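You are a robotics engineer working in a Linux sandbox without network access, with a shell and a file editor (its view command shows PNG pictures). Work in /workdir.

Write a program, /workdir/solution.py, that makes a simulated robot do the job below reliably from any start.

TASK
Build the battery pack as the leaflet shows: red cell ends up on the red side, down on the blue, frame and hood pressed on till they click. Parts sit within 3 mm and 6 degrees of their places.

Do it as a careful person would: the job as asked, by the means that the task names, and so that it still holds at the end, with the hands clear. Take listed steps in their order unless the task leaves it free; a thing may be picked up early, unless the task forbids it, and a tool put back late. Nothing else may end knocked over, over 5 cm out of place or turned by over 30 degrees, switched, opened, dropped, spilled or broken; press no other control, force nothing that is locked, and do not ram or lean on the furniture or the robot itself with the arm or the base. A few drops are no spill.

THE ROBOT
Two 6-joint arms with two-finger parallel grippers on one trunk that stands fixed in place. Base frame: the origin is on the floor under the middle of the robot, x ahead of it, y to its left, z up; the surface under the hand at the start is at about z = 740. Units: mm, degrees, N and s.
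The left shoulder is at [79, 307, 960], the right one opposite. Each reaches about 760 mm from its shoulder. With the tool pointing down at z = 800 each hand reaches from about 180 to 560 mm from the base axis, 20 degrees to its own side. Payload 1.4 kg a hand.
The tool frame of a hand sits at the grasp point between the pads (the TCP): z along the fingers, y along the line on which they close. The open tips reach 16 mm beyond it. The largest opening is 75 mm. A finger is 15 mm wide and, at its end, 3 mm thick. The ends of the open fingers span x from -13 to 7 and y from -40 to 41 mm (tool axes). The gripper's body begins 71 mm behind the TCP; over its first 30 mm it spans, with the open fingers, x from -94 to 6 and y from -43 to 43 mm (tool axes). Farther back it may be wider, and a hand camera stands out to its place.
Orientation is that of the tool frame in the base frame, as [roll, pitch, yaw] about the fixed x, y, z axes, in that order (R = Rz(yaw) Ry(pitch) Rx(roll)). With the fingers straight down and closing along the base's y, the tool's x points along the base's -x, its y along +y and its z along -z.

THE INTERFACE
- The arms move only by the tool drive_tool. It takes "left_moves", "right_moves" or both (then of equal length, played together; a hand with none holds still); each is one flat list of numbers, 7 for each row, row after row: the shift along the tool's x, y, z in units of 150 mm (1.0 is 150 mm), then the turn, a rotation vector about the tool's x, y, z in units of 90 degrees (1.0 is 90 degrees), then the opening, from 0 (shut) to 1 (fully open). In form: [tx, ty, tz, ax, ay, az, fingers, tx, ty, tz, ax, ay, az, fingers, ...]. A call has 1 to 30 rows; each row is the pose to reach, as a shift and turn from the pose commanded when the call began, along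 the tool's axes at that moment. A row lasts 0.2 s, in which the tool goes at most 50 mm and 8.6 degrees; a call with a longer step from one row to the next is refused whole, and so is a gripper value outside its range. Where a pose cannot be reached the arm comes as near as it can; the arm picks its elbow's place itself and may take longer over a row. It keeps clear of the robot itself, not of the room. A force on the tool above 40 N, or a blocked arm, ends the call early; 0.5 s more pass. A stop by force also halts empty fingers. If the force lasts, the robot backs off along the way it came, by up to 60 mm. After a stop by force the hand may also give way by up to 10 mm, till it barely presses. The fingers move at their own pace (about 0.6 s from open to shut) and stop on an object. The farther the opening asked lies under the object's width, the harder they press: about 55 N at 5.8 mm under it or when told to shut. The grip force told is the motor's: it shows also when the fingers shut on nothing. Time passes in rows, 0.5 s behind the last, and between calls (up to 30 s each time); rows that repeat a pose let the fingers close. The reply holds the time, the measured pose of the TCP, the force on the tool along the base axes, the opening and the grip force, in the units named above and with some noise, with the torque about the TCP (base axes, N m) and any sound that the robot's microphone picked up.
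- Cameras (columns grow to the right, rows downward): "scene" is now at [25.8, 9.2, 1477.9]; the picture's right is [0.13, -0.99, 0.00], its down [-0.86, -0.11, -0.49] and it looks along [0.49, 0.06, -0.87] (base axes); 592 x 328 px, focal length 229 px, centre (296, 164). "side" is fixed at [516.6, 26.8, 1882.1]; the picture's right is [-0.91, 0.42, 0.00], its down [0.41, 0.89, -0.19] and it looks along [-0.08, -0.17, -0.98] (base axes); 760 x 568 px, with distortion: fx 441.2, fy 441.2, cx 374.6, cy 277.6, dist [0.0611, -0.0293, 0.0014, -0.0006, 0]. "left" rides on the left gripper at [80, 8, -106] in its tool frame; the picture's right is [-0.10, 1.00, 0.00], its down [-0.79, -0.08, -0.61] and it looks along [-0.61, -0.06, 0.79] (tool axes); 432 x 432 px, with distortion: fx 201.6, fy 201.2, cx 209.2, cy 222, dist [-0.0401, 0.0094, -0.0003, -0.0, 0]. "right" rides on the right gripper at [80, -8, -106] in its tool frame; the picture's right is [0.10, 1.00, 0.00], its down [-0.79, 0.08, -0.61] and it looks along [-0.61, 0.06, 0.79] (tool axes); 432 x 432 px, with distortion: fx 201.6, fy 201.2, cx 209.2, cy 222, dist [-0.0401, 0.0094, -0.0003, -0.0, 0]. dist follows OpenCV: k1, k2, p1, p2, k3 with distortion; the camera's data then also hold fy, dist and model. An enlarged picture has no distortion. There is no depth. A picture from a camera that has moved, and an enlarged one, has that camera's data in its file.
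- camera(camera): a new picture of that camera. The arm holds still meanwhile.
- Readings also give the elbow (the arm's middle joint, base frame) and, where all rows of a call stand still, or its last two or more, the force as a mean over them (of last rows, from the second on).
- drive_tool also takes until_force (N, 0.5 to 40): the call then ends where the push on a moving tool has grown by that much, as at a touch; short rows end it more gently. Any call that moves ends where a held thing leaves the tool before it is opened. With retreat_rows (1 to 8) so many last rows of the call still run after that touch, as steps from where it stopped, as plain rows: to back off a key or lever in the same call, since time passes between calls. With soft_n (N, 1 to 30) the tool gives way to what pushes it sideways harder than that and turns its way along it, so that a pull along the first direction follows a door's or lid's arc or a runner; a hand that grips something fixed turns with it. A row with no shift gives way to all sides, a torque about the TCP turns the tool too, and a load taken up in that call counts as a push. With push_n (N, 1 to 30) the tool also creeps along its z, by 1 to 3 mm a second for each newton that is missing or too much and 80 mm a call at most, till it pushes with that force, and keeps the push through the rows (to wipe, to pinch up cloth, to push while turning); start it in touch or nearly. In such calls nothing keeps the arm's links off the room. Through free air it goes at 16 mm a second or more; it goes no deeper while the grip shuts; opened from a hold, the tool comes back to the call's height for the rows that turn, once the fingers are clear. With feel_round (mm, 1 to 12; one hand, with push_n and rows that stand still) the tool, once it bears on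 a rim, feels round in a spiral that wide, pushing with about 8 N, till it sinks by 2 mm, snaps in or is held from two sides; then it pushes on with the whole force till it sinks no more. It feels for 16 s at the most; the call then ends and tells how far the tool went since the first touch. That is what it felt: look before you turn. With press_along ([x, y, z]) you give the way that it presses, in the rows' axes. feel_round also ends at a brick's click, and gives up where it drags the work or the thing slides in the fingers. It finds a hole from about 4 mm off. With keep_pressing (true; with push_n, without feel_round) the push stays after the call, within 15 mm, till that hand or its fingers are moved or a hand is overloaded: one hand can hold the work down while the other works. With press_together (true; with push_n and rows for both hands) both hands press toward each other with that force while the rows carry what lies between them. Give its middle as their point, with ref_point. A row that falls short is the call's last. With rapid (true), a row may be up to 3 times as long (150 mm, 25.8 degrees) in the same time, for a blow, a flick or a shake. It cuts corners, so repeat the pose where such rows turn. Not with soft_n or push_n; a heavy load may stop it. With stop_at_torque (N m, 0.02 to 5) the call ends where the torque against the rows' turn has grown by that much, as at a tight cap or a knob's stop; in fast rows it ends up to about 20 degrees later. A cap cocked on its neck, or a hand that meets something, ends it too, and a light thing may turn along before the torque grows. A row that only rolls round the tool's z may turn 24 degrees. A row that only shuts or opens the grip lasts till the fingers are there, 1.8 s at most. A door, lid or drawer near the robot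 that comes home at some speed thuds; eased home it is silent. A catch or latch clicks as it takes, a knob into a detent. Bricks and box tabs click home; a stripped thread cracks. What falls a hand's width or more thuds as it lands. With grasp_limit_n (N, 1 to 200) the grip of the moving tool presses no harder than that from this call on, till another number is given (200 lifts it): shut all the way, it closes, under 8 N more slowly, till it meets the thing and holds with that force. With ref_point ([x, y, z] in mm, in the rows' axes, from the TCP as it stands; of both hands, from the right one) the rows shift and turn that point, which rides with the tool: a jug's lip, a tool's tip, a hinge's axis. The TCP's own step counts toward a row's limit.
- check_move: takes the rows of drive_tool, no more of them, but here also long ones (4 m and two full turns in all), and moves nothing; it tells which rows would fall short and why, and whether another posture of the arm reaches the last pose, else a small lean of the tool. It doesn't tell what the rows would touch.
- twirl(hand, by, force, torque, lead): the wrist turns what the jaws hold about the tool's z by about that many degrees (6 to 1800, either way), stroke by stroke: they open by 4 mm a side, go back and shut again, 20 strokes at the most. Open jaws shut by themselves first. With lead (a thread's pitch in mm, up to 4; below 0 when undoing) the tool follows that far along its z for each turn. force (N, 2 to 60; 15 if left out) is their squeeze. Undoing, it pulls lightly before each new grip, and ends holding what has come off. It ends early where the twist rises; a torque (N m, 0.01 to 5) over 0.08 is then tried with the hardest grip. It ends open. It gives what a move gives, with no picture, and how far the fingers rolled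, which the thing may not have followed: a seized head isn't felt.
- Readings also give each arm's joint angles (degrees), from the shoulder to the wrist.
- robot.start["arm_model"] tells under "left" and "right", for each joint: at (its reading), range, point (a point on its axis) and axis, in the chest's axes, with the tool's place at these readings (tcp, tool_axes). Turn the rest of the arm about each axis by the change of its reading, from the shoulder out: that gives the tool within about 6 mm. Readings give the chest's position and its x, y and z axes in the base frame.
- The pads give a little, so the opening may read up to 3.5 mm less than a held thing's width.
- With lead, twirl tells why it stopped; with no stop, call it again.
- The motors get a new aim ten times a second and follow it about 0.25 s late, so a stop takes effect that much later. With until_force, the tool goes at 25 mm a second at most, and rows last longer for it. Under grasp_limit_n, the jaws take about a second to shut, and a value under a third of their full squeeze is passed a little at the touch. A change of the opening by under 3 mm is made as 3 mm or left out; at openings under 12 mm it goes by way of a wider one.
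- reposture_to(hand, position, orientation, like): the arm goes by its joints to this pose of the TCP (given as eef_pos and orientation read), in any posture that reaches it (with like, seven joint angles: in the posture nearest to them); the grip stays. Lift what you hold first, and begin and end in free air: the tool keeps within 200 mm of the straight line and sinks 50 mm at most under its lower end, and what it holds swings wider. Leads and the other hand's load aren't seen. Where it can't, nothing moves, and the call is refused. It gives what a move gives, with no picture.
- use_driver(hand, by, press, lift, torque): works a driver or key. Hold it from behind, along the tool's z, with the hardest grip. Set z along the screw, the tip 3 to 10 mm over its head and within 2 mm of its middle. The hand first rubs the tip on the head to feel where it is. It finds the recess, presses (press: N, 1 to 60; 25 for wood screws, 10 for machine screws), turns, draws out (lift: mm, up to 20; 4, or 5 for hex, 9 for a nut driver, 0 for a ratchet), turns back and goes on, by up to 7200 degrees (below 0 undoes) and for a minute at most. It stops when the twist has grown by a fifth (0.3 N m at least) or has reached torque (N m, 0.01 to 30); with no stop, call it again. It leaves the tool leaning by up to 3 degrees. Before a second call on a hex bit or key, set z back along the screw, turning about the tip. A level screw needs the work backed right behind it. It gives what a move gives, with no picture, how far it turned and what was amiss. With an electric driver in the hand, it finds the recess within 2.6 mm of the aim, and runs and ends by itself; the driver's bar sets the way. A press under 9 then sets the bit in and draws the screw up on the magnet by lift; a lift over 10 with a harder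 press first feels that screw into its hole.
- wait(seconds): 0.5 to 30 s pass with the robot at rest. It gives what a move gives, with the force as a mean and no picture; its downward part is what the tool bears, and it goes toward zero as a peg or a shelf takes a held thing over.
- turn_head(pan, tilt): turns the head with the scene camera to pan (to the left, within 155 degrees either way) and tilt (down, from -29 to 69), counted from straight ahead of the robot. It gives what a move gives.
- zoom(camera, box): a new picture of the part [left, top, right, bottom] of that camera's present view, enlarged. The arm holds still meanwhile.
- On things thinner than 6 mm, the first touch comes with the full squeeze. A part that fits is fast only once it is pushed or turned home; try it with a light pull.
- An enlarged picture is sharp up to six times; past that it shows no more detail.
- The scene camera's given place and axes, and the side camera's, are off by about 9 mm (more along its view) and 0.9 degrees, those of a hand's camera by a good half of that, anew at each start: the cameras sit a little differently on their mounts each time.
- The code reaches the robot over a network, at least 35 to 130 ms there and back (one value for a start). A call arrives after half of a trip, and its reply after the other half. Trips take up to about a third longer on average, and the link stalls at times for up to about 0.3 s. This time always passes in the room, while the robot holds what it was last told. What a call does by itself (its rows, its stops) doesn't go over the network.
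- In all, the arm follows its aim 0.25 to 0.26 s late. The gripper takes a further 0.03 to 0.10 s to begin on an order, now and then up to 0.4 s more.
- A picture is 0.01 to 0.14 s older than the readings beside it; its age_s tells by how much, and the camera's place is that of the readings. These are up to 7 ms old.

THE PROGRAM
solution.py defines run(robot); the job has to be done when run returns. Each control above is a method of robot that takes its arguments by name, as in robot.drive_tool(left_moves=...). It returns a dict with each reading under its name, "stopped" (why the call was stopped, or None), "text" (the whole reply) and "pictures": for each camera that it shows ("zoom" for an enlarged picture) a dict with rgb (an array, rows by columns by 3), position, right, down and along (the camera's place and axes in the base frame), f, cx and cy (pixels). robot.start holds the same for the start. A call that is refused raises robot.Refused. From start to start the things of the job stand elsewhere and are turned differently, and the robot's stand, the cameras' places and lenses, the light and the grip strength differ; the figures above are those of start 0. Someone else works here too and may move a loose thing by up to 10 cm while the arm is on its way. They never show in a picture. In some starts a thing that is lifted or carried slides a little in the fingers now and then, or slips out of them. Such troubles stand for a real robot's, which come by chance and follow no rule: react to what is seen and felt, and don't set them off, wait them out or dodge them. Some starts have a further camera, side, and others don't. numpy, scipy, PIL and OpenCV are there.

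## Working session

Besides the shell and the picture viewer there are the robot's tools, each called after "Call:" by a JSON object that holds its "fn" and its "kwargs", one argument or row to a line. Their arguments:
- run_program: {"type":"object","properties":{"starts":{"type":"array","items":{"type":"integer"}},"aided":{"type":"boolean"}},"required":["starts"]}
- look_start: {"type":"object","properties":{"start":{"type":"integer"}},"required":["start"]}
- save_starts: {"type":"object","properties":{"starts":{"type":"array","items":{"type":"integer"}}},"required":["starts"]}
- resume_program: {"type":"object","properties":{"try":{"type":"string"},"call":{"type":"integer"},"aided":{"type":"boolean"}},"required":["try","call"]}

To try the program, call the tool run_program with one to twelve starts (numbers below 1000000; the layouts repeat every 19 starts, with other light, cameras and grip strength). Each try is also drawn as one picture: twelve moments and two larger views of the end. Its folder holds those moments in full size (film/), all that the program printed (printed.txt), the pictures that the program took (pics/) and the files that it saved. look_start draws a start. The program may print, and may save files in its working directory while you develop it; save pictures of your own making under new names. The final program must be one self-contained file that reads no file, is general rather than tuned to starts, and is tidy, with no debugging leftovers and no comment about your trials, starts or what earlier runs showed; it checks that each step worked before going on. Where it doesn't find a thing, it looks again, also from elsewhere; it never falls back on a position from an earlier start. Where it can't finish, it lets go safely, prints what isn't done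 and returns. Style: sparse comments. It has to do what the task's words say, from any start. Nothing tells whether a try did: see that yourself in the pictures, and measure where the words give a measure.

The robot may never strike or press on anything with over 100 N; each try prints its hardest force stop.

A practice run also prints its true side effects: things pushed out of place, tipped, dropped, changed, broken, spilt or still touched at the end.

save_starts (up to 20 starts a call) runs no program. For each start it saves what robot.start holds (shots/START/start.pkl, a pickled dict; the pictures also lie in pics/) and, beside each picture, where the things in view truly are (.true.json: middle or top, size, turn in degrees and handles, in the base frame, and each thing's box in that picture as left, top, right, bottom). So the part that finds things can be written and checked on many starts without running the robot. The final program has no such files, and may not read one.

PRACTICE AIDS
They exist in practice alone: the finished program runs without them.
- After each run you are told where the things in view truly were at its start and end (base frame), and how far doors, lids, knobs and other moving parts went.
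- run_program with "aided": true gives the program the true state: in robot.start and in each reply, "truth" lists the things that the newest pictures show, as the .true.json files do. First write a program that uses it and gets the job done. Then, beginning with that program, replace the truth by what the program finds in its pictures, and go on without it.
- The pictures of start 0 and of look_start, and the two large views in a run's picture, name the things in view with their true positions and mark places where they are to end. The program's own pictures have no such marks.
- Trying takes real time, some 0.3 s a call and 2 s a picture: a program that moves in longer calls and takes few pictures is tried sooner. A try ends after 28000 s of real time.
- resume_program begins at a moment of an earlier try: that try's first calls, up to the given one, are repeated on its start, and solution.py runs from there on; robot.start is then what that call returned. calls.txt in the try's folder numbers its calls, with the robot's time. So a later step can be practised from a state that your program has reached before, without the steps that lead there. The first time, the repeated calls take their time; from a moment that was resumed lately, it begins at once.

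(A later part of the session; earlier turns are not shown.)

```bash
cd /workdir && cat job.py
```

```text
from eyes import *  #dev

WITHIN = dict(plus=1.1, minus=1.1, frame=.9, red=.7, blue=.7, board=.9, hood=.8)
# Where the fingertips press on a part: height over its underside, and their opening.
PRESSES = dict(plus=(70, 6), minus=(70, 6), frame=(12, 23), red=(8, 70), blue=(8, 70), board=(18.8, 3), hood=(83, 60))
SNAPPING = ('frame', 'hood')
PATIENCE = 18


def force_drop(job, hop, seat):  #dev
    arm, rng = hop.arm, np.random.default_rng(int(abs(job.base.T[0, 3] * 1000)) + len(job.todo))  #dev
    goal = (job.base.T @ shift(0, 0, HEIGHTS[arm.held.kind][0] - HEIGHTS[arm.held.kind][2]) @ inv(job.base.T) if hop.final else shift(0, 0, LIFT)) @ hop.target @ arm.hold  #dev
    path = job.path(arm, goal); k = max(2, int(len(path) * rng.uniform(*DROPAT)))  #dev
    qs = path[:k] - arm.offset; step = max(1, len(qs) // 8); arm.sweep(path[:max(1, k - 3 * step)])  #dev
    log('FORCED DROP at', arm.tcp[:3, 3])  #dev
    arm.drive(list(qs[max(1, k - 3 * step)::step]) + [qs[-1]] * 2, arm.width + (40 if hop.tow else 9)); arm.width = 0  #dev
    raise Trouble('forced drop')  #dev
class Job(Workplace):
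    def __init__(self, robot):
        super().__init__(robot)
        self.heard, self.misses, self.lifted = 0, 0, False

    def servo(self, arm, goal, point, look, within, height, turn, tries=4):
        """Look and correct till the tool's point stands within so many mm of its place in goal()."""
        error = np.zeros(3)
        for attempt in range(tries + 1):
            look()
            before, error = error, apply(goal(), point()) - apply(arm.tcp, point())
            twisted = norm(untwist(inv(arm.tcp) @ goal())[3:])
            log('   servo', error, twisted)  #dev
            if norm(error[:2]) < within * (1 + .1 * attempt) and abs(error[2]) < 1.3 * height and twisted < 1.7 * turn:
                return
            if attempt >= 2 and norm(error) > 8 and error @ before > 32:
                raise Trouble('something is in the way of the %s hand' % arm.name)
            if attempt < tries:
                arm.nudge(goal(), point(), height, turn)

    def check_hold(self, arm):
        if not any(self.observe(arm, [arm.held], doubt)[0] for doubt in (6, 16)) and arm.hop.final:
            raise Trouble('the %s does not sit in the fingers' % NAMES[arm.held.kind])

    def gone(self, thing):
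        if thing.rough is not None:
            self.refuted.append(Thing(thing.kind, thing.rough))
            self.refuted += [self.refuted[-1].reversed()] if thing.kind in CELLS else []
        return Trouble('the %s is not where it was' % NAMES[thing.kind])

    def inspect(self, first, thing):
        """Look at a thing on the bench from some way off, with whichever arm can."""
        for arm in (first, self.other(first)):
            T = self.overlook(arm, thing.centre)
            if T is not None:
                self.travel(arm, T, 75)
                if thing.kind == 'hood':
                    self.find_handle(arm, thing)
                if not self.observe(arm, [thing], 18)[0]:
                    raise self.gone(thing)
                return

    def take(self, thing, hop):
        arm = hop.arm
        log('TAKE', thing.kind, arm.name, 'final' if hop.final else 'tow' if hop.tow else 'stage', 'q', ik(arm.foot, hop.source @ hop.grip)[0], 'cost', hop.cost, now)  #dev
        turn = inv(thing.T) @ hop.source
        inspected = thing.kind == 'hood' and thing.rough is None

        def goal(up, out=1):
            return shift(0, 0, up) @ thing.T @ turn @ shift(*hop.entry * out) @ hop.grip

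        def look(doubt=3):
            if not any(self.observe(arm, [thing], within)[0] for within in (doubt, 2 * doubt + 3)):
                if not inspected or doubt > 9 and arm.has_in_view(thing):
                    raise self.gone(thing)
        self.travel(arm, goal(LIFT), hop.gap)
        look(12 if inspected else 18)
        for up in (LIFT, 22, 0) if hop.entry.any() else (22,):
            arm.glide(goal(up), 6)
            self.servo(arm, lambda: goal(up), lambda: PAD[1], look, *((4, 6, 3) if up == LIFT else (2, 3, 1.5)))
        arm.hop = hop
        arm.glide(goal(0, 0), 4)
        self.servo(arm, lambda: goal(0, 0), lambda: PAD[1], lambda: self.observe(arm, [thing], 3),
                   1.4, .7 if thing.kind == 'frame' else 1.3, 1.2)
        thing.T = hop.source = thing.T @ turn
        arm.hold = inv(thing.T) @ arm.tcp
        arm.set_fingers(0)
        log('  gripped', arm.width, hop.width)  #dev
        if not -min(4, hop.width * .45) < arm.width - hop.width + 1 < 4 + 2 * hop.tow:
            raise Trouble('the fingers missed the %s' % NAMES[thing.kind])
        arm.held, arm.hold, arm.gripped = thing, drooped(arm.hold) if hop.tow else inv(thing.T) @ arm.tcp, arm.width
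        self.forget(HOLD, (2, 2, 2, 2, 3, 2))
        self.lifted = True
        arm.rise(LIFT)
        if not hop.tow:
            self.check_hold(arm)

    def stroke(self, thing, arm, T, way):
        """Move a part that no grip can take with a stroke of the shut fingers."""
        log('TAKE', thing.kind, arm.name, 'rake', 'q', ik(arm.foot, T)[0], apply(inv(thing.T) @ T, (5.3, 0, 16)), now)  #dev
        T = inv(thing.T) @ T

        def goal(up):
            return shift(0, 0, up) @ thing.T @ T
        self.travel(arm, goal(40), 0)
        room = arm.reach(goal(0))[1]
        if not self.observe(arm, [thing], 18)[0] and thing.kind in FLAT and self.misses < 4:
            self.misses += 1
            raise self.gone(thing)
        self.misses = 0
        if arm.reach(goal(0))[1] < min(room - 2.5, 9):
            log('  too far', room, arm.reach(goal(0))[1])  #dev
            return  # at full stretch the arm sways: the stroke has to be planned anew
        for up in (16, 3):
            arm.glide(goal(up), 4)
            self.servo(arm, lambda: goal(up), lambda: PAD[1], lambda: self.observe(arm, [thing], 3), 1.5, 2, 1.5)
        for share in (0, 1):
            arm.glide(shift(*way * share) @ goal(0), 3, free=False, press=1.5)
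        arm.rise(40)
        self.survey()

    def watch(self, arm, height):
        """Bring the arm to where its camera sees the top of the pack; gives the arm, or None."""
        T = self.beside(arm, self.vantage, apply(self.base.T, (0, 0, height)))
        if T is None:
            return None
        if norm(T[:3, 3] - arm.tcp[:3, 3]) > 40:
            self.move(arm, T, 75)
            log('WATCH', inv(self.base.T) @ arm.tcp @ arm.mount[:, 3], arm.q)  #dev
        return arm if self.observe(arm, [self.base], 14)[0] else None

    def look_at_pack(self, arm, watcher, doubt=3):
        base, held = self.observe(arm, [self.base, arm.held], doubt) if arm.held.kind != 'hood' else (False, False)
        if not held:
            self.check_hold(arm)
        if watcher:
            watched, held = self.observe(watcher, [self.base, arm.held], doubt)
            if watched and not (held or arm.held.kind in CELLS or self.observe(watcher, [arm.held], 16)[0]):
                raise Trouble('the %s does not sit in the fingers' % NAMES[arm.held.kind])
            base = base or watched
        if not base:
            if doubt > 14:
                raise Trouble('the base is not seen')
            self.look_at_pack(arm, watcher, 20)

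    def let_go(self, arm, opening):
        hop, arm.held, arm.hop = arm.hop, None, None
        arm.set_fingers(opening)
        if hop.entry.any():
            arm.glide(arm.tcp @ shift(*hop.grip[:3, :3].T @ hop.entry), 4, free=False)
        arm.rise(30)

    def set_down(self, arm, target):
        thing = arm.held
        if arm.hop.tow:
            return self.end_tow(arm, target)
        self.travel(arm, shift(0, 0, LIFT) @ target @ arm.hold)
        if arm.hold is not arm.hop.grip:
            self.observe(arm, [thing], 8)
        arm.glide(shift(0, 0, 8) @ target @ arm.hold, 6)
        arm.glide(shift(0, 0, -3) @ target @ arm.hold, 2, free=False)
        arm.push(1, inv(arm.hold)[:3, 3])
        self.carry_on()
        log('  down', untwist(inv(target) @ thing.T), arm.width)  #dev
        thing.T = shift(*(thing.T - target)[:2, 3], 0) @ target
        self.let_go(arm, arm.hop.gap)
        if thing.kind != 'hood':
            self.observe(arm, [thing], 10)

    def end_tow(self, arm, target):
        """The hood hangs askew: ease the grip when its low edge touches, and lay it down."""
        T = target @ arm.hop.grip
        low = apply(T @ inv(arm.hold), grid(*arm.held.shape.boxes[-1].T))[:, 2].min()
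        self.travel(arm, shift(0, 0, LIFT) @ T)
        arm.glide(shift(0, 0, np.clip(TABLE - low - 4, 0, 30)) @ T, 4, free=False)
        arm.held.T, arm.held = target, None
        arm.set_fingers(arm.width + 6)
        arm.glide(T, 3, free=False)
        self.let_go(arm, arm.hop.gap)

    def engaged(self, arm):
        """Whether the held part has entered the pack's guides. Drawn out again, it might lift the base with it."""
        (_, mouth, release), seat = HEIGHTS[arm.held.kind], self.todo[0][1]
        place = (inv(self.base.T) @ arm.tcp @ inv(arm.hold))[:3, 3]
        return place[2] < mouth - min((mouth - release) * .45, 14) and norm(place[:2] - seat[:2, 3]) < 8

    def release(self, arm):
        self.loose.remove(arm.held)
        self.placed.append(arm.held)
        self.let_go(arm, arm.width + 8)

    def insert(self, thing, hop, seat):
        arm, (hover, mouth, release) = hop.arm, HEIGHTS[thing.kind]
        within_pack = inv(self.base.T) @ hop.target
        cell = thing.kind in CELLS
        aside = np.array([np.sign(seat[0, 3]) * 2.5 * cell, 0])

        def goal(z, off):
            return self.base.T @ shift(*off, z - release) @ within_pack @ arm.hold

        def point():
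            return inv(arm.hold)[:3, 3]

        def height():
            return apply(inv(self.base.T) @ arm.tcp, point())[2]

        def poised(off):
            return shift(*arm.downhill(point())[0] * -np.clip(height() - mouth, 2.5, 4.5)) @ goal(mouth, off)

        def look(doubt=3):
            self.look_at_pack(arm, watcher, doubt)

        def is_in():
            look()
            log('  inserted', untwist(inv(self.base.T @ within_pack) @ thing.T), arm.force)  #dev
            return self.engaged(arm)
        drift = arm.bias - arm.trusted
        if norm(jacobian(arm.reach(goal(hover, aside))[0])[:3] @ drift[:6] + drift[6:]) > 10:
            self.distrust(arm)
        log('INSERT', thing.kind, 'q', ik(arm.foot, goal(mouth, aside))[0], now)  #dev
        self.travel(arm, goal(hover, aside))
        self.seating, self.heard = thing, self.clicks()
        watcher = None if cell else self.watch(self.other(arm), mouth)
        look(14)
        last = goal(release, (0, 0))[None]
        if arm.reach(last)[1][0] < 2 or self.clearance(arm, last, np.array([arm.width + 4]), thing, False)[0] < -2.5:
            raise Trouble('the %s has shifted too far in the fingers' % NAMES[thing.kind])
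        for z in (hover - 3, mouth + 11) if hover - mouth > 20 else ():
            arm.glide(goal(z, aside), 5, free=z > mouth + 11)
            self.servo(arm, lambda: goal(z, aside), point, look, 1.8, 2.5, .8, 0 if cell and z < hover - 3 else 3)
        for off in ((0, 0), (0, 0), (.7, 0), (-.7, 0), (0, .7), (0, -.7)):
            arm.glide(poised(off), 3)
            self.servo(arm, lambda: poised(off), point, look, WITHIN[thing.kind], 1.2, .6, 7)
            arm.sink(point(), height() - mouth + 3)
            log('  sunk', height() - mouth)  #dev
            if mouth - release > 10:
                arm.glide(goal(release, off), 3, free=False)
            for force in (1, 2.5):
                if height() > release + 2:
                    arm.push(force, point())
            if is_in():
                self.release(arm)
                return self.settle(arm if cell or not watcher else watcher)
            arm.glide(goal(mouth + 7, off), 4, free=False)
            watcher = watcher or self.watch(self.other(arm), mouth + 30)
            look(6)
        raise Trouble('the %s does not go in' % NAMES[thing.kind])

    def misfit(self, arm, thing, seat):
        """Pose of a part against its seat, or None if it is not seen there."""
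        thing.T, most = self.base.T @ seat, HEIGHTS[thing.kind][1] - seat[2, 3] + 2
        view = arm.look(self.frame_points([self.base, thing], 8))
        self.locate(arm, view, self.base, 5)
        seen, quality, _ = self.find(arm, view, thing, 2.5, [[shift(0, 0, z) @ thing.T for z in np.arange(0, most, 2.5)]])
        n = snap('seated', view, [(thing.shape, seen, self.occluders(arm, view, thing))])  #dev
        error = untwist(inv(thing.T) @ view.cam @ seen)
        log('  seated', n, thing.kind, quality, error)  #dev
        least = .55 if thing.kind in CELLS else .47 if thing.kind == 'hood' else .5
        return error if quality > least and norm(error[:2]) < 6.5 and norm(error[3:]) < 6 else None

    def lies_askew(self, arm, thing, seat):
        """Look for a part on top of the pack, off its seat."""
        middle, proud = shift(*thing.middle), HEIGHTS[thing.kind][1] - seat[2, 3]
        choices = [[self.base.T @ shift(0, 0, z) @ seat @ middle @ pose(rz(yaw) @ tipped) @ inv(middle)]
                   for tipped in (rx(0), rx(12), rx(-12), ry(15), ry(-15)) for z in np.arange(proud, 0, -30)
                   for yaw in ((0,) if thing.kind in CELLS else (0, 12, -12, 24, -24, 36, -36))]
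        thing.T = choices[0][0]
        view = arm.look(self.frame_points([self.base, thing], 20))
        seen, quality, _ = self.find(arm, view, thing, 24, choices)
        thing.T, thing.rough = view.cam @ seen, None
        log('  askew', snap('askew', view, [(thing.shape, seen, self.occluders(arm, view, thing))]), quality, untwist(inv(self.base.T @ seat) @ thing.T))  #dev
        core = apply(thing.T, (0, 0, 81 if thing.kind == 'hood' else 4))
        apart = all(t.shape.distance(apply(inv(t.T), core)) > -1.5 for t in [self.base] + self.placed if t is not thing)
        return apart and quality > (.52 if thing.kind == 'hood' else .6)

    def press(self, thing, proud, forces):
        """Press on a part with the fingertips, with these forces in turn till it clicks; gives the arm that did it."""
        top, width = PRESSES[thing.kind]
        yaw = np.arctan2(self.base.T[1, 0], self.base.T[0, 0]) / DEG
        swings = range(-60, 61, 10) if thing.kind in CELLS else (0,) if thing.kind in BARS else (-10, 0, 10)
        cost, arm, T = self.fingertips(thing, apply(thing.T, (0, 0, top + proud)), yaw + np.array(swings), width)
        if np.isinf(cost):
            raise Trouble('no hand reaches the %s to press it' % NAMES[thing.kind])
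        T = inv(self.base.T) @ T

        def goal(up):
            return self.base.T @ shift(0, 0, up) @ T

        def look(doubt=3):
            self.observe(arm, [self.base], doubt)
        log('PRESS', thing.kind, arm.name, ik(arm.foot, goal(0))[0], now)  #dev
        thing.T = shift(0, 0, proud) @ thing.T
        self.travel(arm, goal(25), width)
        look(8)
        arm.glide(goal(6), 4)
        self.servo(arm, lambda: goal(6), lambda: PAD[1], look, 2, 2.5, 1.5, 3)
        arm.glide(goal(0), 3, free=False)
        for force in forces:
            if self.clicks() == self.heard:
                try:
                    arm.push(force, PAD[1])
                except Trouble:
                    break
        arm.rise(27)
        return arm

    def clicks(self):
        return sum(arm.clicks for arm in self.arms)

    def settle(self, eye):
        """Press the part that was let go over the pack home where it needs that, and see that it sits."""
        thing, seat = self.seating, self.todo[0][1]
        for attempt in range(5):
            error = self.misfit(eye, thing, seat)
            if error is None:
                break
            snapped = self.clicks() > self.heard or attempt > 2 and error[2] < .8
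            if abs(error[2]) < 1.8 and (snapped or thing.kind not in SNAPPING):
                if thing.kind in CELLS or thing.kind == 'frame':
                    self.base.shape = self.base.shape.joined(thing.shape, seat[:3, 3])
                    self.placed.remove(thing)
                self.seating = None
                self.todo.pop(0)
                return
            if attempt == 4:
                break
            forces = (2, 18, 25) if attempt == 0 else (2, 25 + 3.5 * attempt)
            eye = self.press(thing, max(error[2], 0), forces if thing.kind in SNAPPING and error[2] < 6 else (3 + 2 * attempt,))
            if thing.kind not in CELLS:
                eye = self.watch(self.other(eye), HEIGHTS[thing.kind][1]) or self.watch(eye, HEIGHTS[thing.kind][1]) or eye
        raise Trouble('the %s does not sit in its place' % NAMES[thing.kind])

    def choose(self, kind, seat):
        """The part to fetch next and its first carry."""
        if not any(t.kind == kind for t in self.loose):
            self.search_by_hand(kind)
        things = [t for t in self.loose if t.kind == kind]
        if not things:
            raise Trouble('the %s is not seen' % NAMES[kind])
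        for depth, self.daring in ((0, 0), (2, 0), (2, 3.5)):
            hops = [(t, self.plan(t, seat, depth)) for t in things]
            hops = [(t, hop) for t, hop in hops if hop]
            if hops:
                return min(hops, key=lambda c: c[1].cost + 1.5 * c[1].arm.parked)
        return things[0], None

    def choose_stroke(self, thing, hop):
        """The stroke that a part needs before it can be taken, or None."""
        stroke, height = None, underside(thing.kind, thing.T) - TABLE
        if thing.kind in FLAT and lean(thing.T) < 15 and height < 6:
            stroke = None if hop and hop.arm.reach(hop.source @ hop.grip)[0][2] > 40 else self.raking(thing)
        elif thing.kind == 'hood' and not hop and lean(thing.T) > 45 and abs(thing.T[2, 0]) < .8:
            stroke = self.toppling(thing)
        stuck = (not hop or self.misses > 3) and height < 30 and (thing.kind not in CELLS or lean(thing.T) > 45)
        return stroke or stuck and self.shoving(thing) or None

    def step(self):
        """One carry toward the next seat."""
        kind, seat = self.todo[0]
        thing, hop = self.choose(kind, seat)
        if thing.rough is not None and (kind == 'hood' or not hop):
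            self.inspect(hop.arm if hop else self.arms[int(thing.T[1, 3] < 0)], thing)
            thing, hop = self.choose(kind, seat)
        stroke = self.choose_stroke(thing, hop)
        if stroke:
            return self.stroke(thing, *stroke)
        if not hop:
            raise Trouble('no grip reaches the %s' % NAMES[kind])
        self.misses += 1
        self.take(thing, hop)
        self.misses = 0
        if DROP.get(kind, 0) > 0 and len(self.todo) not in DROPPED:  #dev
            DROP[kind] -= 1; DROPPED.append(len(self.todo)); force_drop(self, hop, seat)  #dev
        if hop.final:
            self.insert(thing, hop, seat)
        else:
            self.set_down(hop.arm, hop.target)
            if kind == 'hood':
                self.survey()

    def withdraw(self):
        """Lift the hands clear, put down what they hold, and park them."""
        for arm in self.arms:
            if arm.held and arm.width < .5 * arm.gripped:
                self.loose.remove(arm.held)
                self.placed += [arm.held] if self.seating else []
                arm.held = None
            if arm.held and self.seating and self.engaged(arm):
                self.release(arm)
            elif arm.hop and not arm.held:
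                self.let_go(arm, arm.hop.gap)
            elif self.base and not arm.parked and arm.tcp[2, 3] < TABLE + 190:
                arm.rise(35)
        for arm in sorted(self.arms, key=lambda each: not each.held):
            if arm.held:
                self.seating = None
                self.set_down(arm, self.way_down(arm))
            self.park(arm)

    def regroup(self):
        """From any state: hands out of the way, and a fresh look at everything."""
        self.withdraw()
        self.survey()
        if not self.base:
            raise Trouble('the base is not seen')
        for arm in self.arms:
            if not (arm.calibrated and self.sighted):
                self.calibrate(arm)
        if not self.sighted:
            raise Trouble('the hand cameras do not see the base')
        covered = self.seating in self.placed and self.seating.kind == 'hood'  # from afar it seems to lie behind the pack
        self.placed, self.seating = [t for t in self.placed if t is not self.seating], None
        if covered or self.lifted and self.missing(self.todo[0][0]):
            self.search_pack(*self.todo[0])

    def search_pack(self, kind, seat):
        """A part that the bench does not show may be in its seat, or lie on the pack and have to be taken up again."""
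        thing = self.seating = Thing(kind, self.base.T @ seat)
        self.placed.append(thing)
        for eye in sorted(self.arms, key=lambda arm: -arm.side * self.base.T[1, 3]):
            if self.watch(eye, HEIGHTS[kind][1]):
                error = self.misfit(eye, thing, seat)
                if error is not None and (error[2] < 4 or kind in CELLS or self.setbacks < 2):
                    return self.settle(eye)
                if self.lies_askew(eye, thing, seat):
                    self.loose.append(thing)
                    break
            thing.T = self.base.T @ seat
            self.park(eye)
        self.placed.remove(thing)
        self.seating = None

    def build(self):
        skipped, self.todo = self.todo[:SKIP], self.todo[SKIP:]  #dev
        if FROM:  #dev
            S = Survey(View(stitch(*pickle.load(open('/workdir/runs/%s/survey0.pkl' % FROM, 'rb')))))  #dev
            self.bench_map = S.bench; self.base, self.walls, self.bench = S.find_base(), S.walls, cv2.convexHull(S.xy[S.bench].astype(np.float32))  #dev
        for kind, seat in skipped:  #dev
            if kind in CELLS or kind == 'frame': self.base.shape = self.base.shape.joined(SHAPES[kind], seat[:3, 3])  #dev
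            else: self.placed.append(Thing(kind, self.base.T @ seat))  #dev
        self.lifted, self.setbacks = bool(LIFTED), LIFTED  #dev
        if ONLY: self.todo.sort(key=lambda s: s[0] not in ONLY)  #dev
        lost, moves = True, 0
        while self.todo and moves < PATIENCE:
            left = len(self.todo)
            if left <= STOP: break  #dev
            try:
                if lost:
                    self.regroup()
                lost = False
                if len(self.todo) == left:
                    self.step()
                if ONLY and self.missing(ONLY[0]) is False and 'stage' in open('log.txt').read(): break  #dev
            except Exception as trouble:
                print('Setback:', trouble)
                log('TROUBLE', trouble, now, '' if isinstance(trouble, Trouble) else traceback.format_exc())  #dev
                lost, self.setbacks = True, self.setbacks + 1
                for arm in self.arms:
                    arm.shunned += [] if arm.parked else [arm.tcp]
                if ONLY and self.setbacks > 4: break  #dev
            moves += 1
            if len(self.todo) < left:
                moves, self.setbacks, self.refuted, self.lifted = 0, 0, [], False
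                for arm in self.arms:
                    arm.shunned = []
        for _ in range(3):
            try:
                self.withdraw()
                break
            except Exception as trouble:
                print('Setback:', trouble)
        log('END', len(self.todo), now, time.time() - T0)  #dev
        print('Not done: ' + ', '.join(NAMES[kind] for kind, _ in self.todo) if self.todo else 'The pack is built.')


def run(robot):
    Job(robot).build()
```

```bash
cd /workdir && cat plan.py
```

```text
from survey import *  #dev

PAD = np.array([(7, 0, 3.3), (5.7, 0, 16.4), (-5.4, 0, 16.4), (-17.2, 0, 3.3)])
# Heights of a part's underside over the bench: clear of the pack, meeting its guides, let go.
HEIGHTS = dict(plus=(92, 43.7, 31), minus=(92, 43.7, 31), frame=(98, 84, 79), red=(104, 91, 84), blue=(104, 91, 84),
               board=(122, 112, 96), hood=(122, 84, 40))
LIFT = 45.
TOW_PAD = (-2, 0, 10)
TIPS = grid((-5.2, 5.3), (-2.9, 2.9), 16)
# Where a fingertip may bear on a part to draw it along, and how far it draws.
RAKED = dict(frame=[(x, y, 12) for x, y in POCKETS], board=grid((-13, 13), (-24, 24), 3),
             **{kind: grid(0, (-40, -32, -20, -5, 10, 38), 8) for kind in BARS},
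             **{kind: grid(0, 0, (12, 35, 58)) for kind in CELLS})
STROKE = 50.


def pinch(x, y, lowest, azimuth, tilt, level=6):
    """Tool pose whose pads reach down to lowest and, level mm above that, are centred on x, y."""
    corners = PAD @ tool(0, tilt).T
    z = corners[:, 2] - corners[:, 2].min() - level
    cuts = [corners[i - 1, 0] + (corners[i, 0] - corners[i - 1, 0]) * z[i - 1] / (z[i - 1] - z[i])
            for i in range(4) if z[i - 1] * z[i] <= 0]
    return pose(rz(azimuth), (x, y, lowest)) @ pose(tool(0, tilt), (-np.mean(cuts), 0, -corners[:, 2].min()))


def cheapest(choices):
    cost, choice = min(choices, key=lambda c: c[0], default=(np.inf, None))
    return choice if np.isfinite(cost) else None


class Hand:
    """Spheres that fill the gripper, its camera and the wrist."""

    def __init__(self, camera=pose(ry(-37.7) @ rz(90), (80, 0, -106))):
        rows = [(*p, 5.5, 0, 1) for p in apply(camera, grid((-6, 6), (-6, 6), (-18, 6)))]
        rows += [(*apply(camera, (0, 0, -6)), 12, 0, 1), (45, camera[1, 3], -106, 12, 0, 1)]
        for z in (14.6, 10, 5, -2, -10, -20, -32, -45, -58):
            back, thick = finger_section(z)
            r = thick / 2
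            for x in np.linspace(back + r, 6 - r, 2 + int((6 - back) / (thick + 6))):
                rows += [(x, k * r, z, r + max(0, -z) * .06, k, 8 if z > -5 else 2) for k in (-1, 1)]
        rows += [(x, y, z, 21, 0, 1) for x, y, z in grid((-78, -44, -10), (-28, 0, 28), (-76, -96))]
        rows += [(-44, 0, -130, 40, 0, 1), (-44, 0, -166, 45, 0, 1)]
        rows = np.array(rows, float)
        self.centres, self.radii, self.sides, self.gains = rows[:, :3], rows[:, 3], rows[:, 4], rows[:, 5]

    def spheres(self, Ts, widths):
        local = self.centres + np.multiply.outer(np.multiply.outer(widths, self.sides) / 2, (0, 1, 0))
        return local @ Ts[:, :3, :3].transpose(0, 2, 1) + Ts[:, None, :3, 3]


def hood_walls():
    s = Shape()
    for k in (-1, 1):
        s.box(-32.5, 32.5, 51.5 * k, 54 * k, 0, 83, '')
    s.box(-32.5, 32.5, -54, 54, 80.5, 83, '')
    return s


def robot_stand():
    s = Shape()
    s.box(-200, 195, -450, 450, 850, 905, '')
    s.rod(0, 0, 124, 0, 1600)
    for y in (-300, 300):
        s.rod(60, y, 70, 880, 1005)
    return Thing('wall', pose(), s)


def tows():
    """Grips of a nearly level hand on a lying hood, one finger over the other: on its upper wall or on its handle."""
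    rows = []
    for roll, a, _ in grid((-90, 90), range(-90, 91, 10), 0):
        spots = [((-30, y, 63.7), a, 80, 2.5, 26, 3) for y in (-25, 0, 25) if abs(a) < 75]
        spots += [((55.5, 14 * np.sign(a), 32.5), a + 180, 72, 10.6, 30, 6 + (80 - abs(a)) / 10)]
        for spot, azimuth, tilt, width, gap, cost in spots:
            R = tool(azimuth, tilt, roll)
            rows.append((inv(HOOD_LYING) @ pose(R, spot - R @ TOW_PAD), width, gap, cost, False))
    return rows


def tow_entry(T, gap):
    """The shift that takes the fingers of a tow grip clear of the hood, as seen from above."""
    hand = Hand()
    fingers = hand.spheres(T[None], [gap])[0]
    for out in range(0, 60, 2):
        entry = -20 * T[:3, 2] + (0, 0, out if T[2, 3] > 42 else -out)
        if (SHAPES['hood'].distance((fingers + entry) * (0, 1, 1)) - hand.radii)[hand.sides != 0].min() > 7:
            break
    return entry


def drooped(T):
    """A tow grip once the hood hangs in it, its walls flat on the pads."""
    axis = np.cross(T[:3, 1], (np.sign(T[0, 1]), 0, 0))
    pad = apply(T, TOW_PAD)
    return shift(*pad) @ twist(np.r_[0, 0, 0, axis / DEG]) @ shift(*-pad) @ T


class Grips:
    """The ways to hold one kind of part. Those not marked final only serve to move it about the bench."""

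    def __init__(self, kind):
        rows, tilts = [], range(-28, 60, 4)
        if kind in CELLS:
            rows = [(pinch(0, 0, 54, 0, t), 21, 38, abs(t - 40) / 12, True) for t in range(-40, 72, 4)]
            lying = inv(CELL_LYING)
            rows += [(lying @ pinch(x, 0, 3.5, a, t, 7), 21, 38, 4, False) for x in (0, 22) for a in (0, 180) for t in tilts[::2]]
            rows += [(lying @ pinch(0, 0, 4, a, 20, 6.5), 70, 75, 9, False) for a in (90, 270)]
        elif kind in BARS:
            width = 12 if kind == 'red' else 9
            rows = [(pinch(0, STUD, 11, a, t), width, 28, 0, True) for a in range(0, 360, 10) for t in tilts]
            rows += [(pinch(0, STUD, 13, a, t), width, 28, 4, False) for a in (0, 180) for t in (*range(-60, -28, 4), 60, 64, 68)]
            rows += [(inv(rest) @ pinch(0, y, 8, a, t), 8, 26, 4, False) for rest in BAR_FALLEN.values() for y in (-30, -5)
                     for a in (90, 270) for t in tilts[::2]]
            rows += [(pinch(0, y, 2, a, t, 3.5), 20, 38, 4 + 8 * (abs(y) > 45), False) for y in (-47, -43, -5, 43, 47)
                     for a in (90, 270) for t in [*range(-28, 44, 4), *range(44, 61, 2)]]
        elif kind == 'board':
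            rows = [(pinch(0, 0, 6, a, t), 13.6, 25, 0, a == 0) for a in (0, 180) for t in range(-28, 60, 2)]
            rows += [(pinch(0, 0, 6, a, t), 21.8, 36, 0, False) for a in (90, 270) for t in tilts]
        elif kind == 'frame':
            rows = [(pinch(x, 44, 13.5, a, t, 3.5), 4, 14, 0, True) for x in (-13, 13) for a in range(0, 360, 15) for t in tilts]
            rows += [(pinch(0, y, 2, 90, t), 57, 74, abs(y) / 20, False) for y in (-38, 0) for t in tilts]
        elif kind == 'hood':
            rows = [(pinch(0, 0, z, 0, t, 5), 44, 60, z - 85.5, t > 0) for t in range(-62, 104, 3) for z in (85.5, 89)]
            rows += [(pinch(0, 0, 86, 90, t, 5), 10.6, 28, 6, False) for t in range(-60, 104, 8)]
        towing = tows() if kind == 'hood' else []
        self.T, self.width, self.gap, self.cost, self.final = (np.array(column) for column in zip(*rows, *towing))
        self.tow = np.arange(len(self.T)) >= len(rows)
        self.entry = np.array([(0, 0, 7 * (kind == 'hood'))] * len(rows) + [tow_entry(row[0], row[2]) for row in towing], float)
        hand = Hand()
        P = hand.spheres(self.T, self.gap)
        room = np.where(hand.gains < 8, SHAPES[kind].distance(P), 99)
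        room = np.where(np.outer(self.tow, hand.sides != 0), hood_walls().distance(P) - 2, room - 8 * self.tow[:, None])
        self.cost = np.where((room - hand.radii).min(1) > 0, self.cost, np.inf)


GRIPS = {kind: Grips(kind) for kind in NAMES}


class Hop:
    """One carry: the arm takes a part at source by grip number index and sets it down at target."""

    def __init__(self, arm, kind, index, source, target, final, cost):
        self.arm, self.source, self.target, self.final, self.cost = arm, source, target, final, cost
        grips = GRIPS[kind]
        self.grip, self.width, self.gap = grips.T[index], grips.width[index], grips.gap[index]
        self.entry, self.tow = grips.entry[index], grips.tow[index]


class Planner:
    """Knows what stands where, and finds grips and ways that keep clear of it."""

    def __init__(self):
        self.arms, self.walls, self.hands, self.loose, self.placed = [], [], [], [], []
        self.base, self.bench, self.stand, self.daring = None, None, robot_stand(), 0

    def obstacles(self, skip=None):
        return ([(t, 0) for t in [self.base] + self.placed if t is not skip] + [(t, 6) for t in self.walls + self.hands] +
                [(t, 3 if t.rough is None else 6) for t in self.loose if t is not skip])

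    def room(self, P, radii, gains, skip=None):
        """Least gap between each set of spheres and the bench with all that is on it."""
        least = ((P[..., 2] - TABLE - radii) * gains).min(-1)
        close, gaps = P[..., 0] < 300, np.full(P.shape[:-1], 200.)
        gaps[close] = self.stand.shape.distance(P[close])
        least = np.minimum(least, (gaps - radii - 6).min(-1))
        for thing, margin in self.obstacles(skip):
            near = norm(P - thing.centre) < norm(np.ptp(thing.shape.bounds(), axis=0)) / 2 + radii + 52
            gaps = np.full(near.shape, 200.)
            gaps[near] = thing.shape.distance(apply(inv(thing.T), P[near]))
            least = np.minimum(least, ((gaps - radii - margin) * (1 if margin else gains)).min(-1))
        return least

    def clearance(self, arm, Ts, widths, skip=None, gains=True):
        P = np.concatenate([arm.hand.spheres(Ts, widths), links(arm.foot, ik(arm.foot, Ts)[0])], 1)
        gains = np.r_[arm.hand.gains, np.ones(len(LINK_RADII))] if gains else 1
        return self.room(P, np.r_[arm.hand.radii, LINK_RADII], gains, skip)

    @staticmethod
    def crowding(room):
        return np.where(room > 0, 20 / (np.clip(room, 0, 20) + 2), np.inf)

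    def strain(self, arm, Ts, lift):
        """What it costs the arm to stand at each pose and to rise from it; infinite where it can't."""
        cost = 0
        for up in (0, lift):
            q, room = arm.reach(shift(0, 0, up) @ Ts)
            cost = np.maximum(cost, np.where(room > 6 - self.daring, 40 / np.maximum(room - 3, 1), np.inf) +
                              (q[..., 4] / 45) ** 2 + (q[..., 5] / 110) ** 4)
        for T in arm.shunned:
            cost = cost + 6 * (norm(Ts[..., :3, 3] - T[:3, 3]) < 70) * ((Ts[..., :3, :3] * T[:3, :3]).sum((-1, -2)) > 2.9)
        return cost

    def costs(self, arm, kind, poses, lift, skip=None, subset=True, check=True, gap=None):
        """Cost of each grip at each pose."""
        grips = GRIPS[kind]
        index = np.flatnonzero(subset & np.isfinite(grips.cost))
        Ts, tow = poses[:, None] @ grips.T[index], grips.tow[index]
        inward = (Ts[..., :2, 2] * (Ts[..., :2, 3] - arm.foot[:2])).sum(-1) < 250
        slant = np.where(tow, 1 + poses[:, None, 2, 0] + inward, np.abs(Ts[..., 2, 1]))
        level, cost = slant < .2 + self.daring / 15, np.full(slant.shape, np.inf)
        stops = [Ts]
        if kind == 'hood':
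            stops.append(Ts.copy())
            stops[1][..., :3, 3] += grips.entry[index] @ poses[:, :3, :3].transpose(0, 2, 1)
        cost[level] = np.max([self.strain(arm, stop[level], lift) for stop in stops], 0) + 10 * slant[level]
        ok = np.isfinite(cost)
        if check and ok.any():
            widths = np.broadcast_to((grips.gap if gap is None else grips.width + gap)[index], ok.shape)[ok]
            rooms = [self.clearance(arm, shift(0, 0, up) @ stop[ok], widths, skip) for up in (0, lift) for stop in stops]
            cost[ok] += self.crowding(np.min(rooms, 0))
        out = np.full((len(poses), len(grips.T)), np.inf)
        out[:, index] = cost
        return out

    def takes(self, thing, T):
        """For each arm and grip: the cost of taking the thing at T, and the equivalent pose that gives it."""
        poses = T @ symmetries(thing.kind)
        cost = np.array([self.costs(arm, thing.kind, poses, LIFT, thing) for arm in self.arms]) + GRIPS[thing.kind].cost
        return cost.min(1), poses[cost.argmin(1)]

    def seatings(self, thing, seat):
        """For each arm and grip: the cost of seating the thing, and its pose when it is let go."""
        hover, _, release = HEIGHTS[thing.kind]
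        poses, extra = self.base.T @ shift(0, 0, release - seat[2, 3]) @ seat @ symmetries(thing.kind), 0
        if thing.kind == 'board':
            poses, extra = np.array([poses[0] @ pose(ry(-a)) for a in (0, 4, 8)]), np.array([[0], [3], [8]])
        cost = np.array([self.costs(arm, thing.kind, poses, hover - release, thing, GRIPS[thing.kind].final, gap=8)
                         for arm in self.arms]) + extra
        return cost.min(1), poses[cost.argmin(1)]

    def on_bench(self, points):
        return all(cv2.pointPolygonTest(self.bench, (float(x), float(y)), False) > 0 for x, y, _ in points)

    def free_spots(self, thing, radius):
        spots = grid(range(250, 600, 25), range(-500, 501, 25), TABLE + 11)
        around = spots[:, None] + circle(0, 0, radius + 40, [0], 8)
        on_bench = np.array([self.on_bench(ring) for ring in around])
        room = np.min([other.shape.distance(apply(inv(other.T), spots)) for other, _ in self.obstacles(thing)], 0)
        spots, room = spots[on_bench & (room > radius + 22)], room[on_bench & (room > radius + 22)]
        chosen = []
        for spot in spots[np.argsort(-room)]:
            if all(norm(spot - other) > 45 for other in chosen):
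                chosen.append(spot)
        return np.array(chosen).reshape(-1, 3)[:, :2]

    def rests(self, thing):
        """Poses in which the thing could be set down on free parts of the bench."""
        kind, radius = thing.kind, norm(np.ptp(thing.shape.bounds(), axis=0)[:2]) / 2
        if kind in CELLS:
            upright = spread_out(self.free_spots(thing, 20), [0], UPRIGHT)
            lying = spread_out(self.free_spots(thing, 38)[:30], range(0, 360, 30), CELL_LYING)
            return np.r_[upright, lying] if lean(thing.T) > 30 else upright
        spots = self.free_spots(thing, radius + 15 * (kind == 'hood'))
        upright = spread_out(spots, range(0, 360 // len(symmetries(kind)), 15), UPRIGHT)
        if kind in BARS and lean(thing.T) > 60:
            return np.r_[upright, spread_out(spots, range(0, 360, 15), BAR_FALLEN[np.sign(thing.T[2, 0])])]
        return np.r_[upright, spread_out(spots, range(0, 360, 15), HOOD_LYING)] if kind == 'hood' else upright

    def at_rests(self, thing, rests, known, check=False):
        """For each rest: the least total cost over the known arms and grips, with that arm, grip and pose."""
        turns = symmetries(thing.kind)
        poses = (rests[:, None] @ turns).reshape(-1, 4, 4)
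        if len(poses) > 800:
            halves = (self.at_rests(thing, half, known, check) for half in np.array_split(rests, 2))
            return [np.concatenate(column) for column in zip(*halves)]
        total = []
        for arm, cost in zip(self.arms, known):
            subset = np.zeros(len(cost), bool)
            usable = np.flatnonzero(np.isfinite(cost))
            subset[usable[np.argsort(cost[usable])[:120]][::1 + min(len(usable), 120) // 41]] = True
            total.append(self.costs(arm, thing.kind, poses, LIFT, thing, subset, check).astype(np.float32)
                         .reshape(len(rests), len(turns), -1) + cost.astype(np.float32))
        total = np.stack(total, 1)
        arm, turn, index = np.unravel_index(total.reshape(len(rests), -1).argmin(1), total.shape[1:])
        return total.min((1, 2, 3)), arm, index, rests @ turns[turn]

    def plan(self, thing, seat, depth=2):
        """The first carry of the cheapest way to bring the thing to its seat, or None."""
        return self.plan_from(thing, thing.T, self.seatings(thing, seat), None, depth)

    def plan_from(self, thing, T, seatings, rests, depth):
        (take, sources), (put, targets), best = self.takes(thing, T), seatings, None
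        if np.isinf(take).all() or np.isinf(put).all():
            return None
        a, i = np.unravel_index((take + put).argmin(), take.shape)
        if np.isfinite(take[a, i] + put[a, i]):
            best = Hop(self.arms[a], thing.kind, i, sources[a, i], targets[a, i], True, take[a, i] + put[a, i])
        if depth == 0 or best and best.cost < take.min() + put.min() + 14:
            return best
        rests = self.rests(thing) if rests is None else rests
        if not len(rests):
            return best
        far = norm(rests[:, :2, 3] - T[:2, 3]) / (70 if GRIPS[thing.kind].tow[take.min(0).argmin()] else 300)
        first = self.at_rests(thing, rests, take)[0] + far
        total = first + self.at_rests(thing, rests, put)[0]
        for chosen in np.split(np.argsort(total)[:150], (10, 40)):
            chosen = chosen[np.isfinite(total[chosen])]
            if len(chosen):
                down, arms, indices, poses = self.at_rests(thing, rests[chosen], take, True)
                cost = down + self.at_rests(thing, rests[chosen], put, True)[0] + far[chosen] + 9
                k = cost.argmin()
                if cost[k] < (best.cost if best else np.inf):
                    return Hop(self.arms[arms[k]], thing.kind, indices[k], sources[arms[k], indices[k]], poses[k], False, cost[k])
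        if best or depth == 1:
            return best
        reachable = np.flatnonzero(np.isfinite(first))
        for k in reachable[np.argsort(first[reachable])][::max(1, len(reachable) // 40)][:12]:
            down, (a,), (i,), (target,) = self.at_rests(thing, rests[[k]], take, True)
            onward = np.isfinite(down[0]) and self.plan_from(thing, target, seatings, rests, 1)
            if onward:
                return Hop(self.arms[a], thing.kind, i, sources[a, i], target, False, down[0] + onward.cost + 10)
        return None

    def way_down(self, arm):
        """A pose on the bench at which the arm can put down what it holds; failing that, where it took it."""
        thing = arm.held
        poses = (self.rests(thing)[:, None] @ symmetries(thing.kind)).reshape(-1, 4, 4)
        for arm.hold in () if arm.hop.tow else (arm.hold, arm.hop.grip):
            Ts = poses @ arm.hold
            cost = self.strain(arm, Ts, LIFT) + 5 * np.abs(Ts[:, 2, 1]) + norm(poses[:, :2, 3] - (430, 130 * arm.side)) / 60
            cost += 30 * (poses[:, 2, 2] < .5) * (thing.kind in CELLS)
            for k in np.argsort(cost)[:min(300, np.isfinite(cost).sum())]:
                if self.clearance(arm, Ts[[k]], np.array([arm.width + 14]), thing)[0] > 3:
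                    return poses[k]
        return arm.hop.source

    def fingertips(self, thing, spot, azimuths, width):
        """The arm and pose that best set both fingertips down about a spot, with the cost of it."""
        tilts = np.tile(np.arange(0, 72, 2), len(azimuths))
        Ts = np.array([pinch(*spot, a, t, .1) for a, t in zip(np.repeat(azimuths, 36), tilts)])
        best = (np.inf, None, None)
        for arm in self.arms:
            cost = self.strain(arm, Ts, 25) + tilts / 8
            ok = np.isfinite(cost)
            if ok.any():
                room = self.clearance(arm, shift(0, 0, 2) @ Ts[ok], np.full(ok.sum(), width), thing)
                cost[ok] += self.crowding(room)
            best = min(best, (cost.min() + norm(arm.tcp[:3, 3] - spot) / 100, arm, Ts[cost.argmin()]), key=lambda c: c[0])
        return best

    def drawing(self, thing, arm, way, turns):
        """The cost, and the arm, pose and stroke, with which a fingertip bears on a part and draws it this way."""
        spots = apply(thing.T, RAKED[thing.kind]) + (0, 0, 10.5 * (thing.kind in CELLS))
        hands = [tool(arm.azimuth(thing.centre) + swing, tilt, roll) for swing, roll, tilt in turns]
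        Ts = np.array([pose(R, spot - R @ TIPS[(TIPS @ R[2]).argmin()]) for spot in spots for R in hands])
        cost = 2 * self.strain(arm, Ts, 25) + self.strain(arm, shift(*way) @ Ts, 0)
        cost += Ts[:, :3, 3] @ way / STROKE / 10 + np.tile(np.abs(turns[:, 2]), len(spots)) / 8
        ok = np.isfinite(cost)
        if ok.any():
            shut = np.zeros(ok.sum())
            room = np.min([self.clearance(arm, shift(*way * k) @ Ts[ok], shut, thing) for k in (0, .5, 1)], 0)
            own = thing.shape.distance(apply(inv(thing.T) @ shift(0, 0, 3), arm.hand.spheres(Ts[ok], shut))) - arm.hand.radii
            cost[ok] += np.where(own.min(1) < 0, np.inf, self.crowding(room))
        return cost.min(), (arm, Ts[cost.argmin()], way)

    def raking(self, thing):
        """Rolled, the hand reaches farther: the stroke that draws a flat part nearer, or None."""
        arm = self.arms[int(thing.centre[1] < 0)]
        way = rz(arm.azimuth(thing.centre)) @ (-STROKE, 0, 0)
        return cheapest([self.drawing(thing, arm, way, grid((-24, 0, 24), (-60, -45, 45, 60), range(54, 67, 4)))])

    def pushing(self, thing, end, way, runs):
        """The cost, and the arm, pose and stroke, of a push with the shut fingertips that runs this way to its end."""
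        strokes = []
        for arm in self.arms:
            choices = grid(arm.azimuth(end) + np.arange(-60, 61, 20), range(-18, 60, 6), 0)
            ends = np.array([pinch(*end, azimuth, tilt, .1) for azimuth, tilt, _ in choices])
            for run in runs:
                Ts, cost = shift(*way * -run) @ ends, self.strain(arm, ends, 40) + run / 50 + np.abs(choices[:, 1]) / 10
                cost += self.strain(arm, Ts, 40)
                ok = np.isfinite(cost)
                if ok.any():
                    first, last = Ts[ok], ends[ok]
                    stops = [(first, None), (shift(0, 0, 40) @ first, None), ((first + last) / 2, thing), (last, thing)]
                    room = np.min([self.clearance(arm, stop, np.zeros(ok.sum()), skip, False) for stop, skip in stops], 0)
                    cost[ok] += 3 * self.crowding(room - 2)
                strokes.append((cost.min(), (arm, Ts[cost.argmin()], way * run)))
        return min(strokes, key=lambda c: c[0])

    def toppling(self, hood):
        """The stroke that pushes a hood from its handle or its end onto its side, or None."""
        across = hood.T[:3, 0] * (1, 1, 0) / norm(hood.T[:2, 0])
        middle = np.r_[apply(hood.T, (0, 0, 41.5))[:2], TABLE + 85]
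        return cheapest(self.pushing(hood, middle + across * k * 30, across * k, (70, 90, 110))
                        for k in (1, -1) if k * hood.T[2, 0] < .2)

    def prospect(self, thing, move):
        """How ill a part would lie for a grip after this slide; infinite if it would run into something."""
        points, crowd = apply(thing.T, thing.shape.filling()), [other for other, _ in self.obstacles(thing)]
        firm = [other for other in crowd if other not in self.loose or other.kind not in FLAT]

        def gap(T, things):
            return min(other.shape.distance(apply(inv(other.T) @ T, points)).min() for other in things)
        if gap(move, firm) < min(gap(pose(), firm), 0) or not self.on_bench(apply(move, points)):
            return np.inf
        cost = 2 * min(self.takes(thing, move @ thing.T)[0].min(), 30) - min(gap(move, crowd), 30) / 2
        return cost + norm(np.abs(apply(move, thing.centre)[:2]) - (430, 250)) / 10

    def shoving(self, thing):
        """The stroke, a push from the side or a draw from above, that slides a part toward a good grip, or None."""
        size = np.sqrt(apply(thing.T, thing.shape.filling())[:, :2].var(0).sum())
        low, strokes = max(underside(thing.kind, thing.T), TABLE), []
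        for angle, side, _ in grid(range(0, 360, 30), (-.7, 0, .7), 0):
            way, line = rz(angle) @ (1, 0, 0), grid(range(-90, 1, 3), side * size, (5, 15, 25, 35)) @ rz(angle).T
            line += np.r_[thing.centre[:2], low]
            touch = line[thing.shape.distance(apply(inv(thing.T), line)) < 4]
            if len(touch):
                end = np.r_[(touch[0] + way * STROKE)[:2], low + (20 if thing.kind == 'hood' else 3.5)]
                tries = [self.pushing(thing, end, way, STROKE + np.array([10, 25, 45]))]
                if side == 0 and (thing.kind in CELLS or thing.kind in FLAT and lean(thing.T) < 15):
                    turns = grid((-60, -30, 0, 30, 60), (-60, -45, 0, 45, 60), (-54, -40, 40, 54, 62))
                    tries += [self.drawing(thing, arm, way * STROKE, turns) for arm in self.arms]
                cost, stroke = min(tries, key=lambda c: c[0])
                if np.isfinite(cost):
                    slide, turn = STROKE / (1 + side ** 2) * way, -STROKE * side / (1 + side ** 2) / size / DEG
                    move = shift(*thing.centre + slide) @ pose(rz(turn)) @ shift(*-thing.centre)
                    strokes.append((cost + self.prospect(thing, move), stroke))
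        return cheapest(strokes)

    def overlook(self, arm, point, swing=0, tilt=15, roll=0):
        """A pose from which the arm's camera looks down at a point from the robot's side, or None."""
        choices = grid((40, 30, 22, 52, 70, 90, 110), range(230, 480, 20), (0, -20, 20))
        Ts = np.array([pose(R, point - rz(azimuth) @ ry(rise) @ (distance, 0, 0) - R @ arm.mount[:3, 3])
                       for rise, distance, more in choices for azimuth in [arm.azimuth(point) + swing + more]
                       for R in [tool(azimuth, tilt - max(rise - 45, 0), roll)]])
        cost = self.strain(arm, Ts, 0) + np.abs(choices - (40, 230, 0)) @ (.4, .02, .2)
        return self.roomy(arm, Ts, cost, 35)

    def roomy(self, arm, Ts, cost, room):
        """The cheapest of these poses that leaves so much room around the open hand, or None."""
        ok = np.isfinite(cost)
        if ok.any():
            cost[ok] += np.where(self.clearance(arm, Ts[ok], np.full(ok.sum(), 75.), gains=False) > room, 0, np.inf)
        return cheapest(zip(cost, Ts))

    def vantage(self, arm, point):
        """A pose from which this arm's camera watches a point of the pack from its own side."""
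        choices = grid(range(25, 90, 10), range(270, 480, 30), range(0, 50, 8))
        Ts = np.array([pose(R, point - rz(-arm.side * azimuth) @ ry(62 - tilt * .7) @ (distance, 0, 0) - R @ arm.mount[:3, 3])
                       for azimuth, distance, tilt in choices for R in [tool(-arm.side * azimuth, tilt)]])
        cost = self.strain(arm, Ts, 0) + choices[:, 1] / 25 + np.abs(choices[:, 0] - 70) / 12 + np.abs(choices[:, 2] - 34) / 6
        return self.roomy(arm, Ts, cost, 45)

    def path(self, arm, goal):
        """Postures that lead the arm and its load through free air to the goal."""
        start, width = arm.tcp, max(arm.width, arm.opening)
        load = apply(inv(arm.hold), arm.held.shape.filling()) if arm.held else []

        def raised(T, up, back):
            inward = arm.foot[:2] - T[:2, 3]
            return shift(*inward * back / norm(inward), up) @ T

        def sweep(*corners):
            qs = np.array([ik(arm.foot, T)[0] for T in corners])
            legs = [np.linspace(a, b, 2 + int(np.abs(b - a).max() / 1.5)) for a, b in zip(qs, qs[1:])]
            return np.vstack([leg[1:] for leg in legs])
        steps = ((0, 0), (25, 0), (55, 5), (55, 45), (100, 40), (150, 90), (200, 160))
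        ways = [(raised(start, *a), raised(goal, *b)) for _, a, b in
                sorted((sum(a) + sum(b), a, b) for a in steps for b in steps)]
        home = fk(arm.foot, np.array([0, -5, 85, 55, 0, 0.]))
        ways += [(a, home, b) for a, b in ways[::4]]
        best = (-np.inf, None)
        for way in ways:
            if min(arm.reach(T)[1] for T in way) < min(3, arm.reach(start)[1]):
                continue
            qs = sweep(start, *way, goal)
            Ts = np.array([start] + [fk(arm.foot, q) for q in qs])
            room = self.clearance(arm, Ts, np.full(len(Ts), width), arm.held, False)
            if len(load):
                room = np.minimum(room, self.room(load @ Ts[:, :3, :3].transpose(0, 2, 1) + Ts[:, None, :3, 3], 0, 1, arm.held))
            need = np.minimum(room[0] + .3 * norm(Ts[:, :3, 3] - start[:3, 3]), room[-1] + .3 * norm(Ts[:, :3, 3] - goal[:3, 3]))
            spare = (room - np.minimum(need - 1, 20)).min()
            if spare >= 0:
                return qs
            best = max(best, (spare, qs), key=lambda c: c[0])
        return best[1]
```

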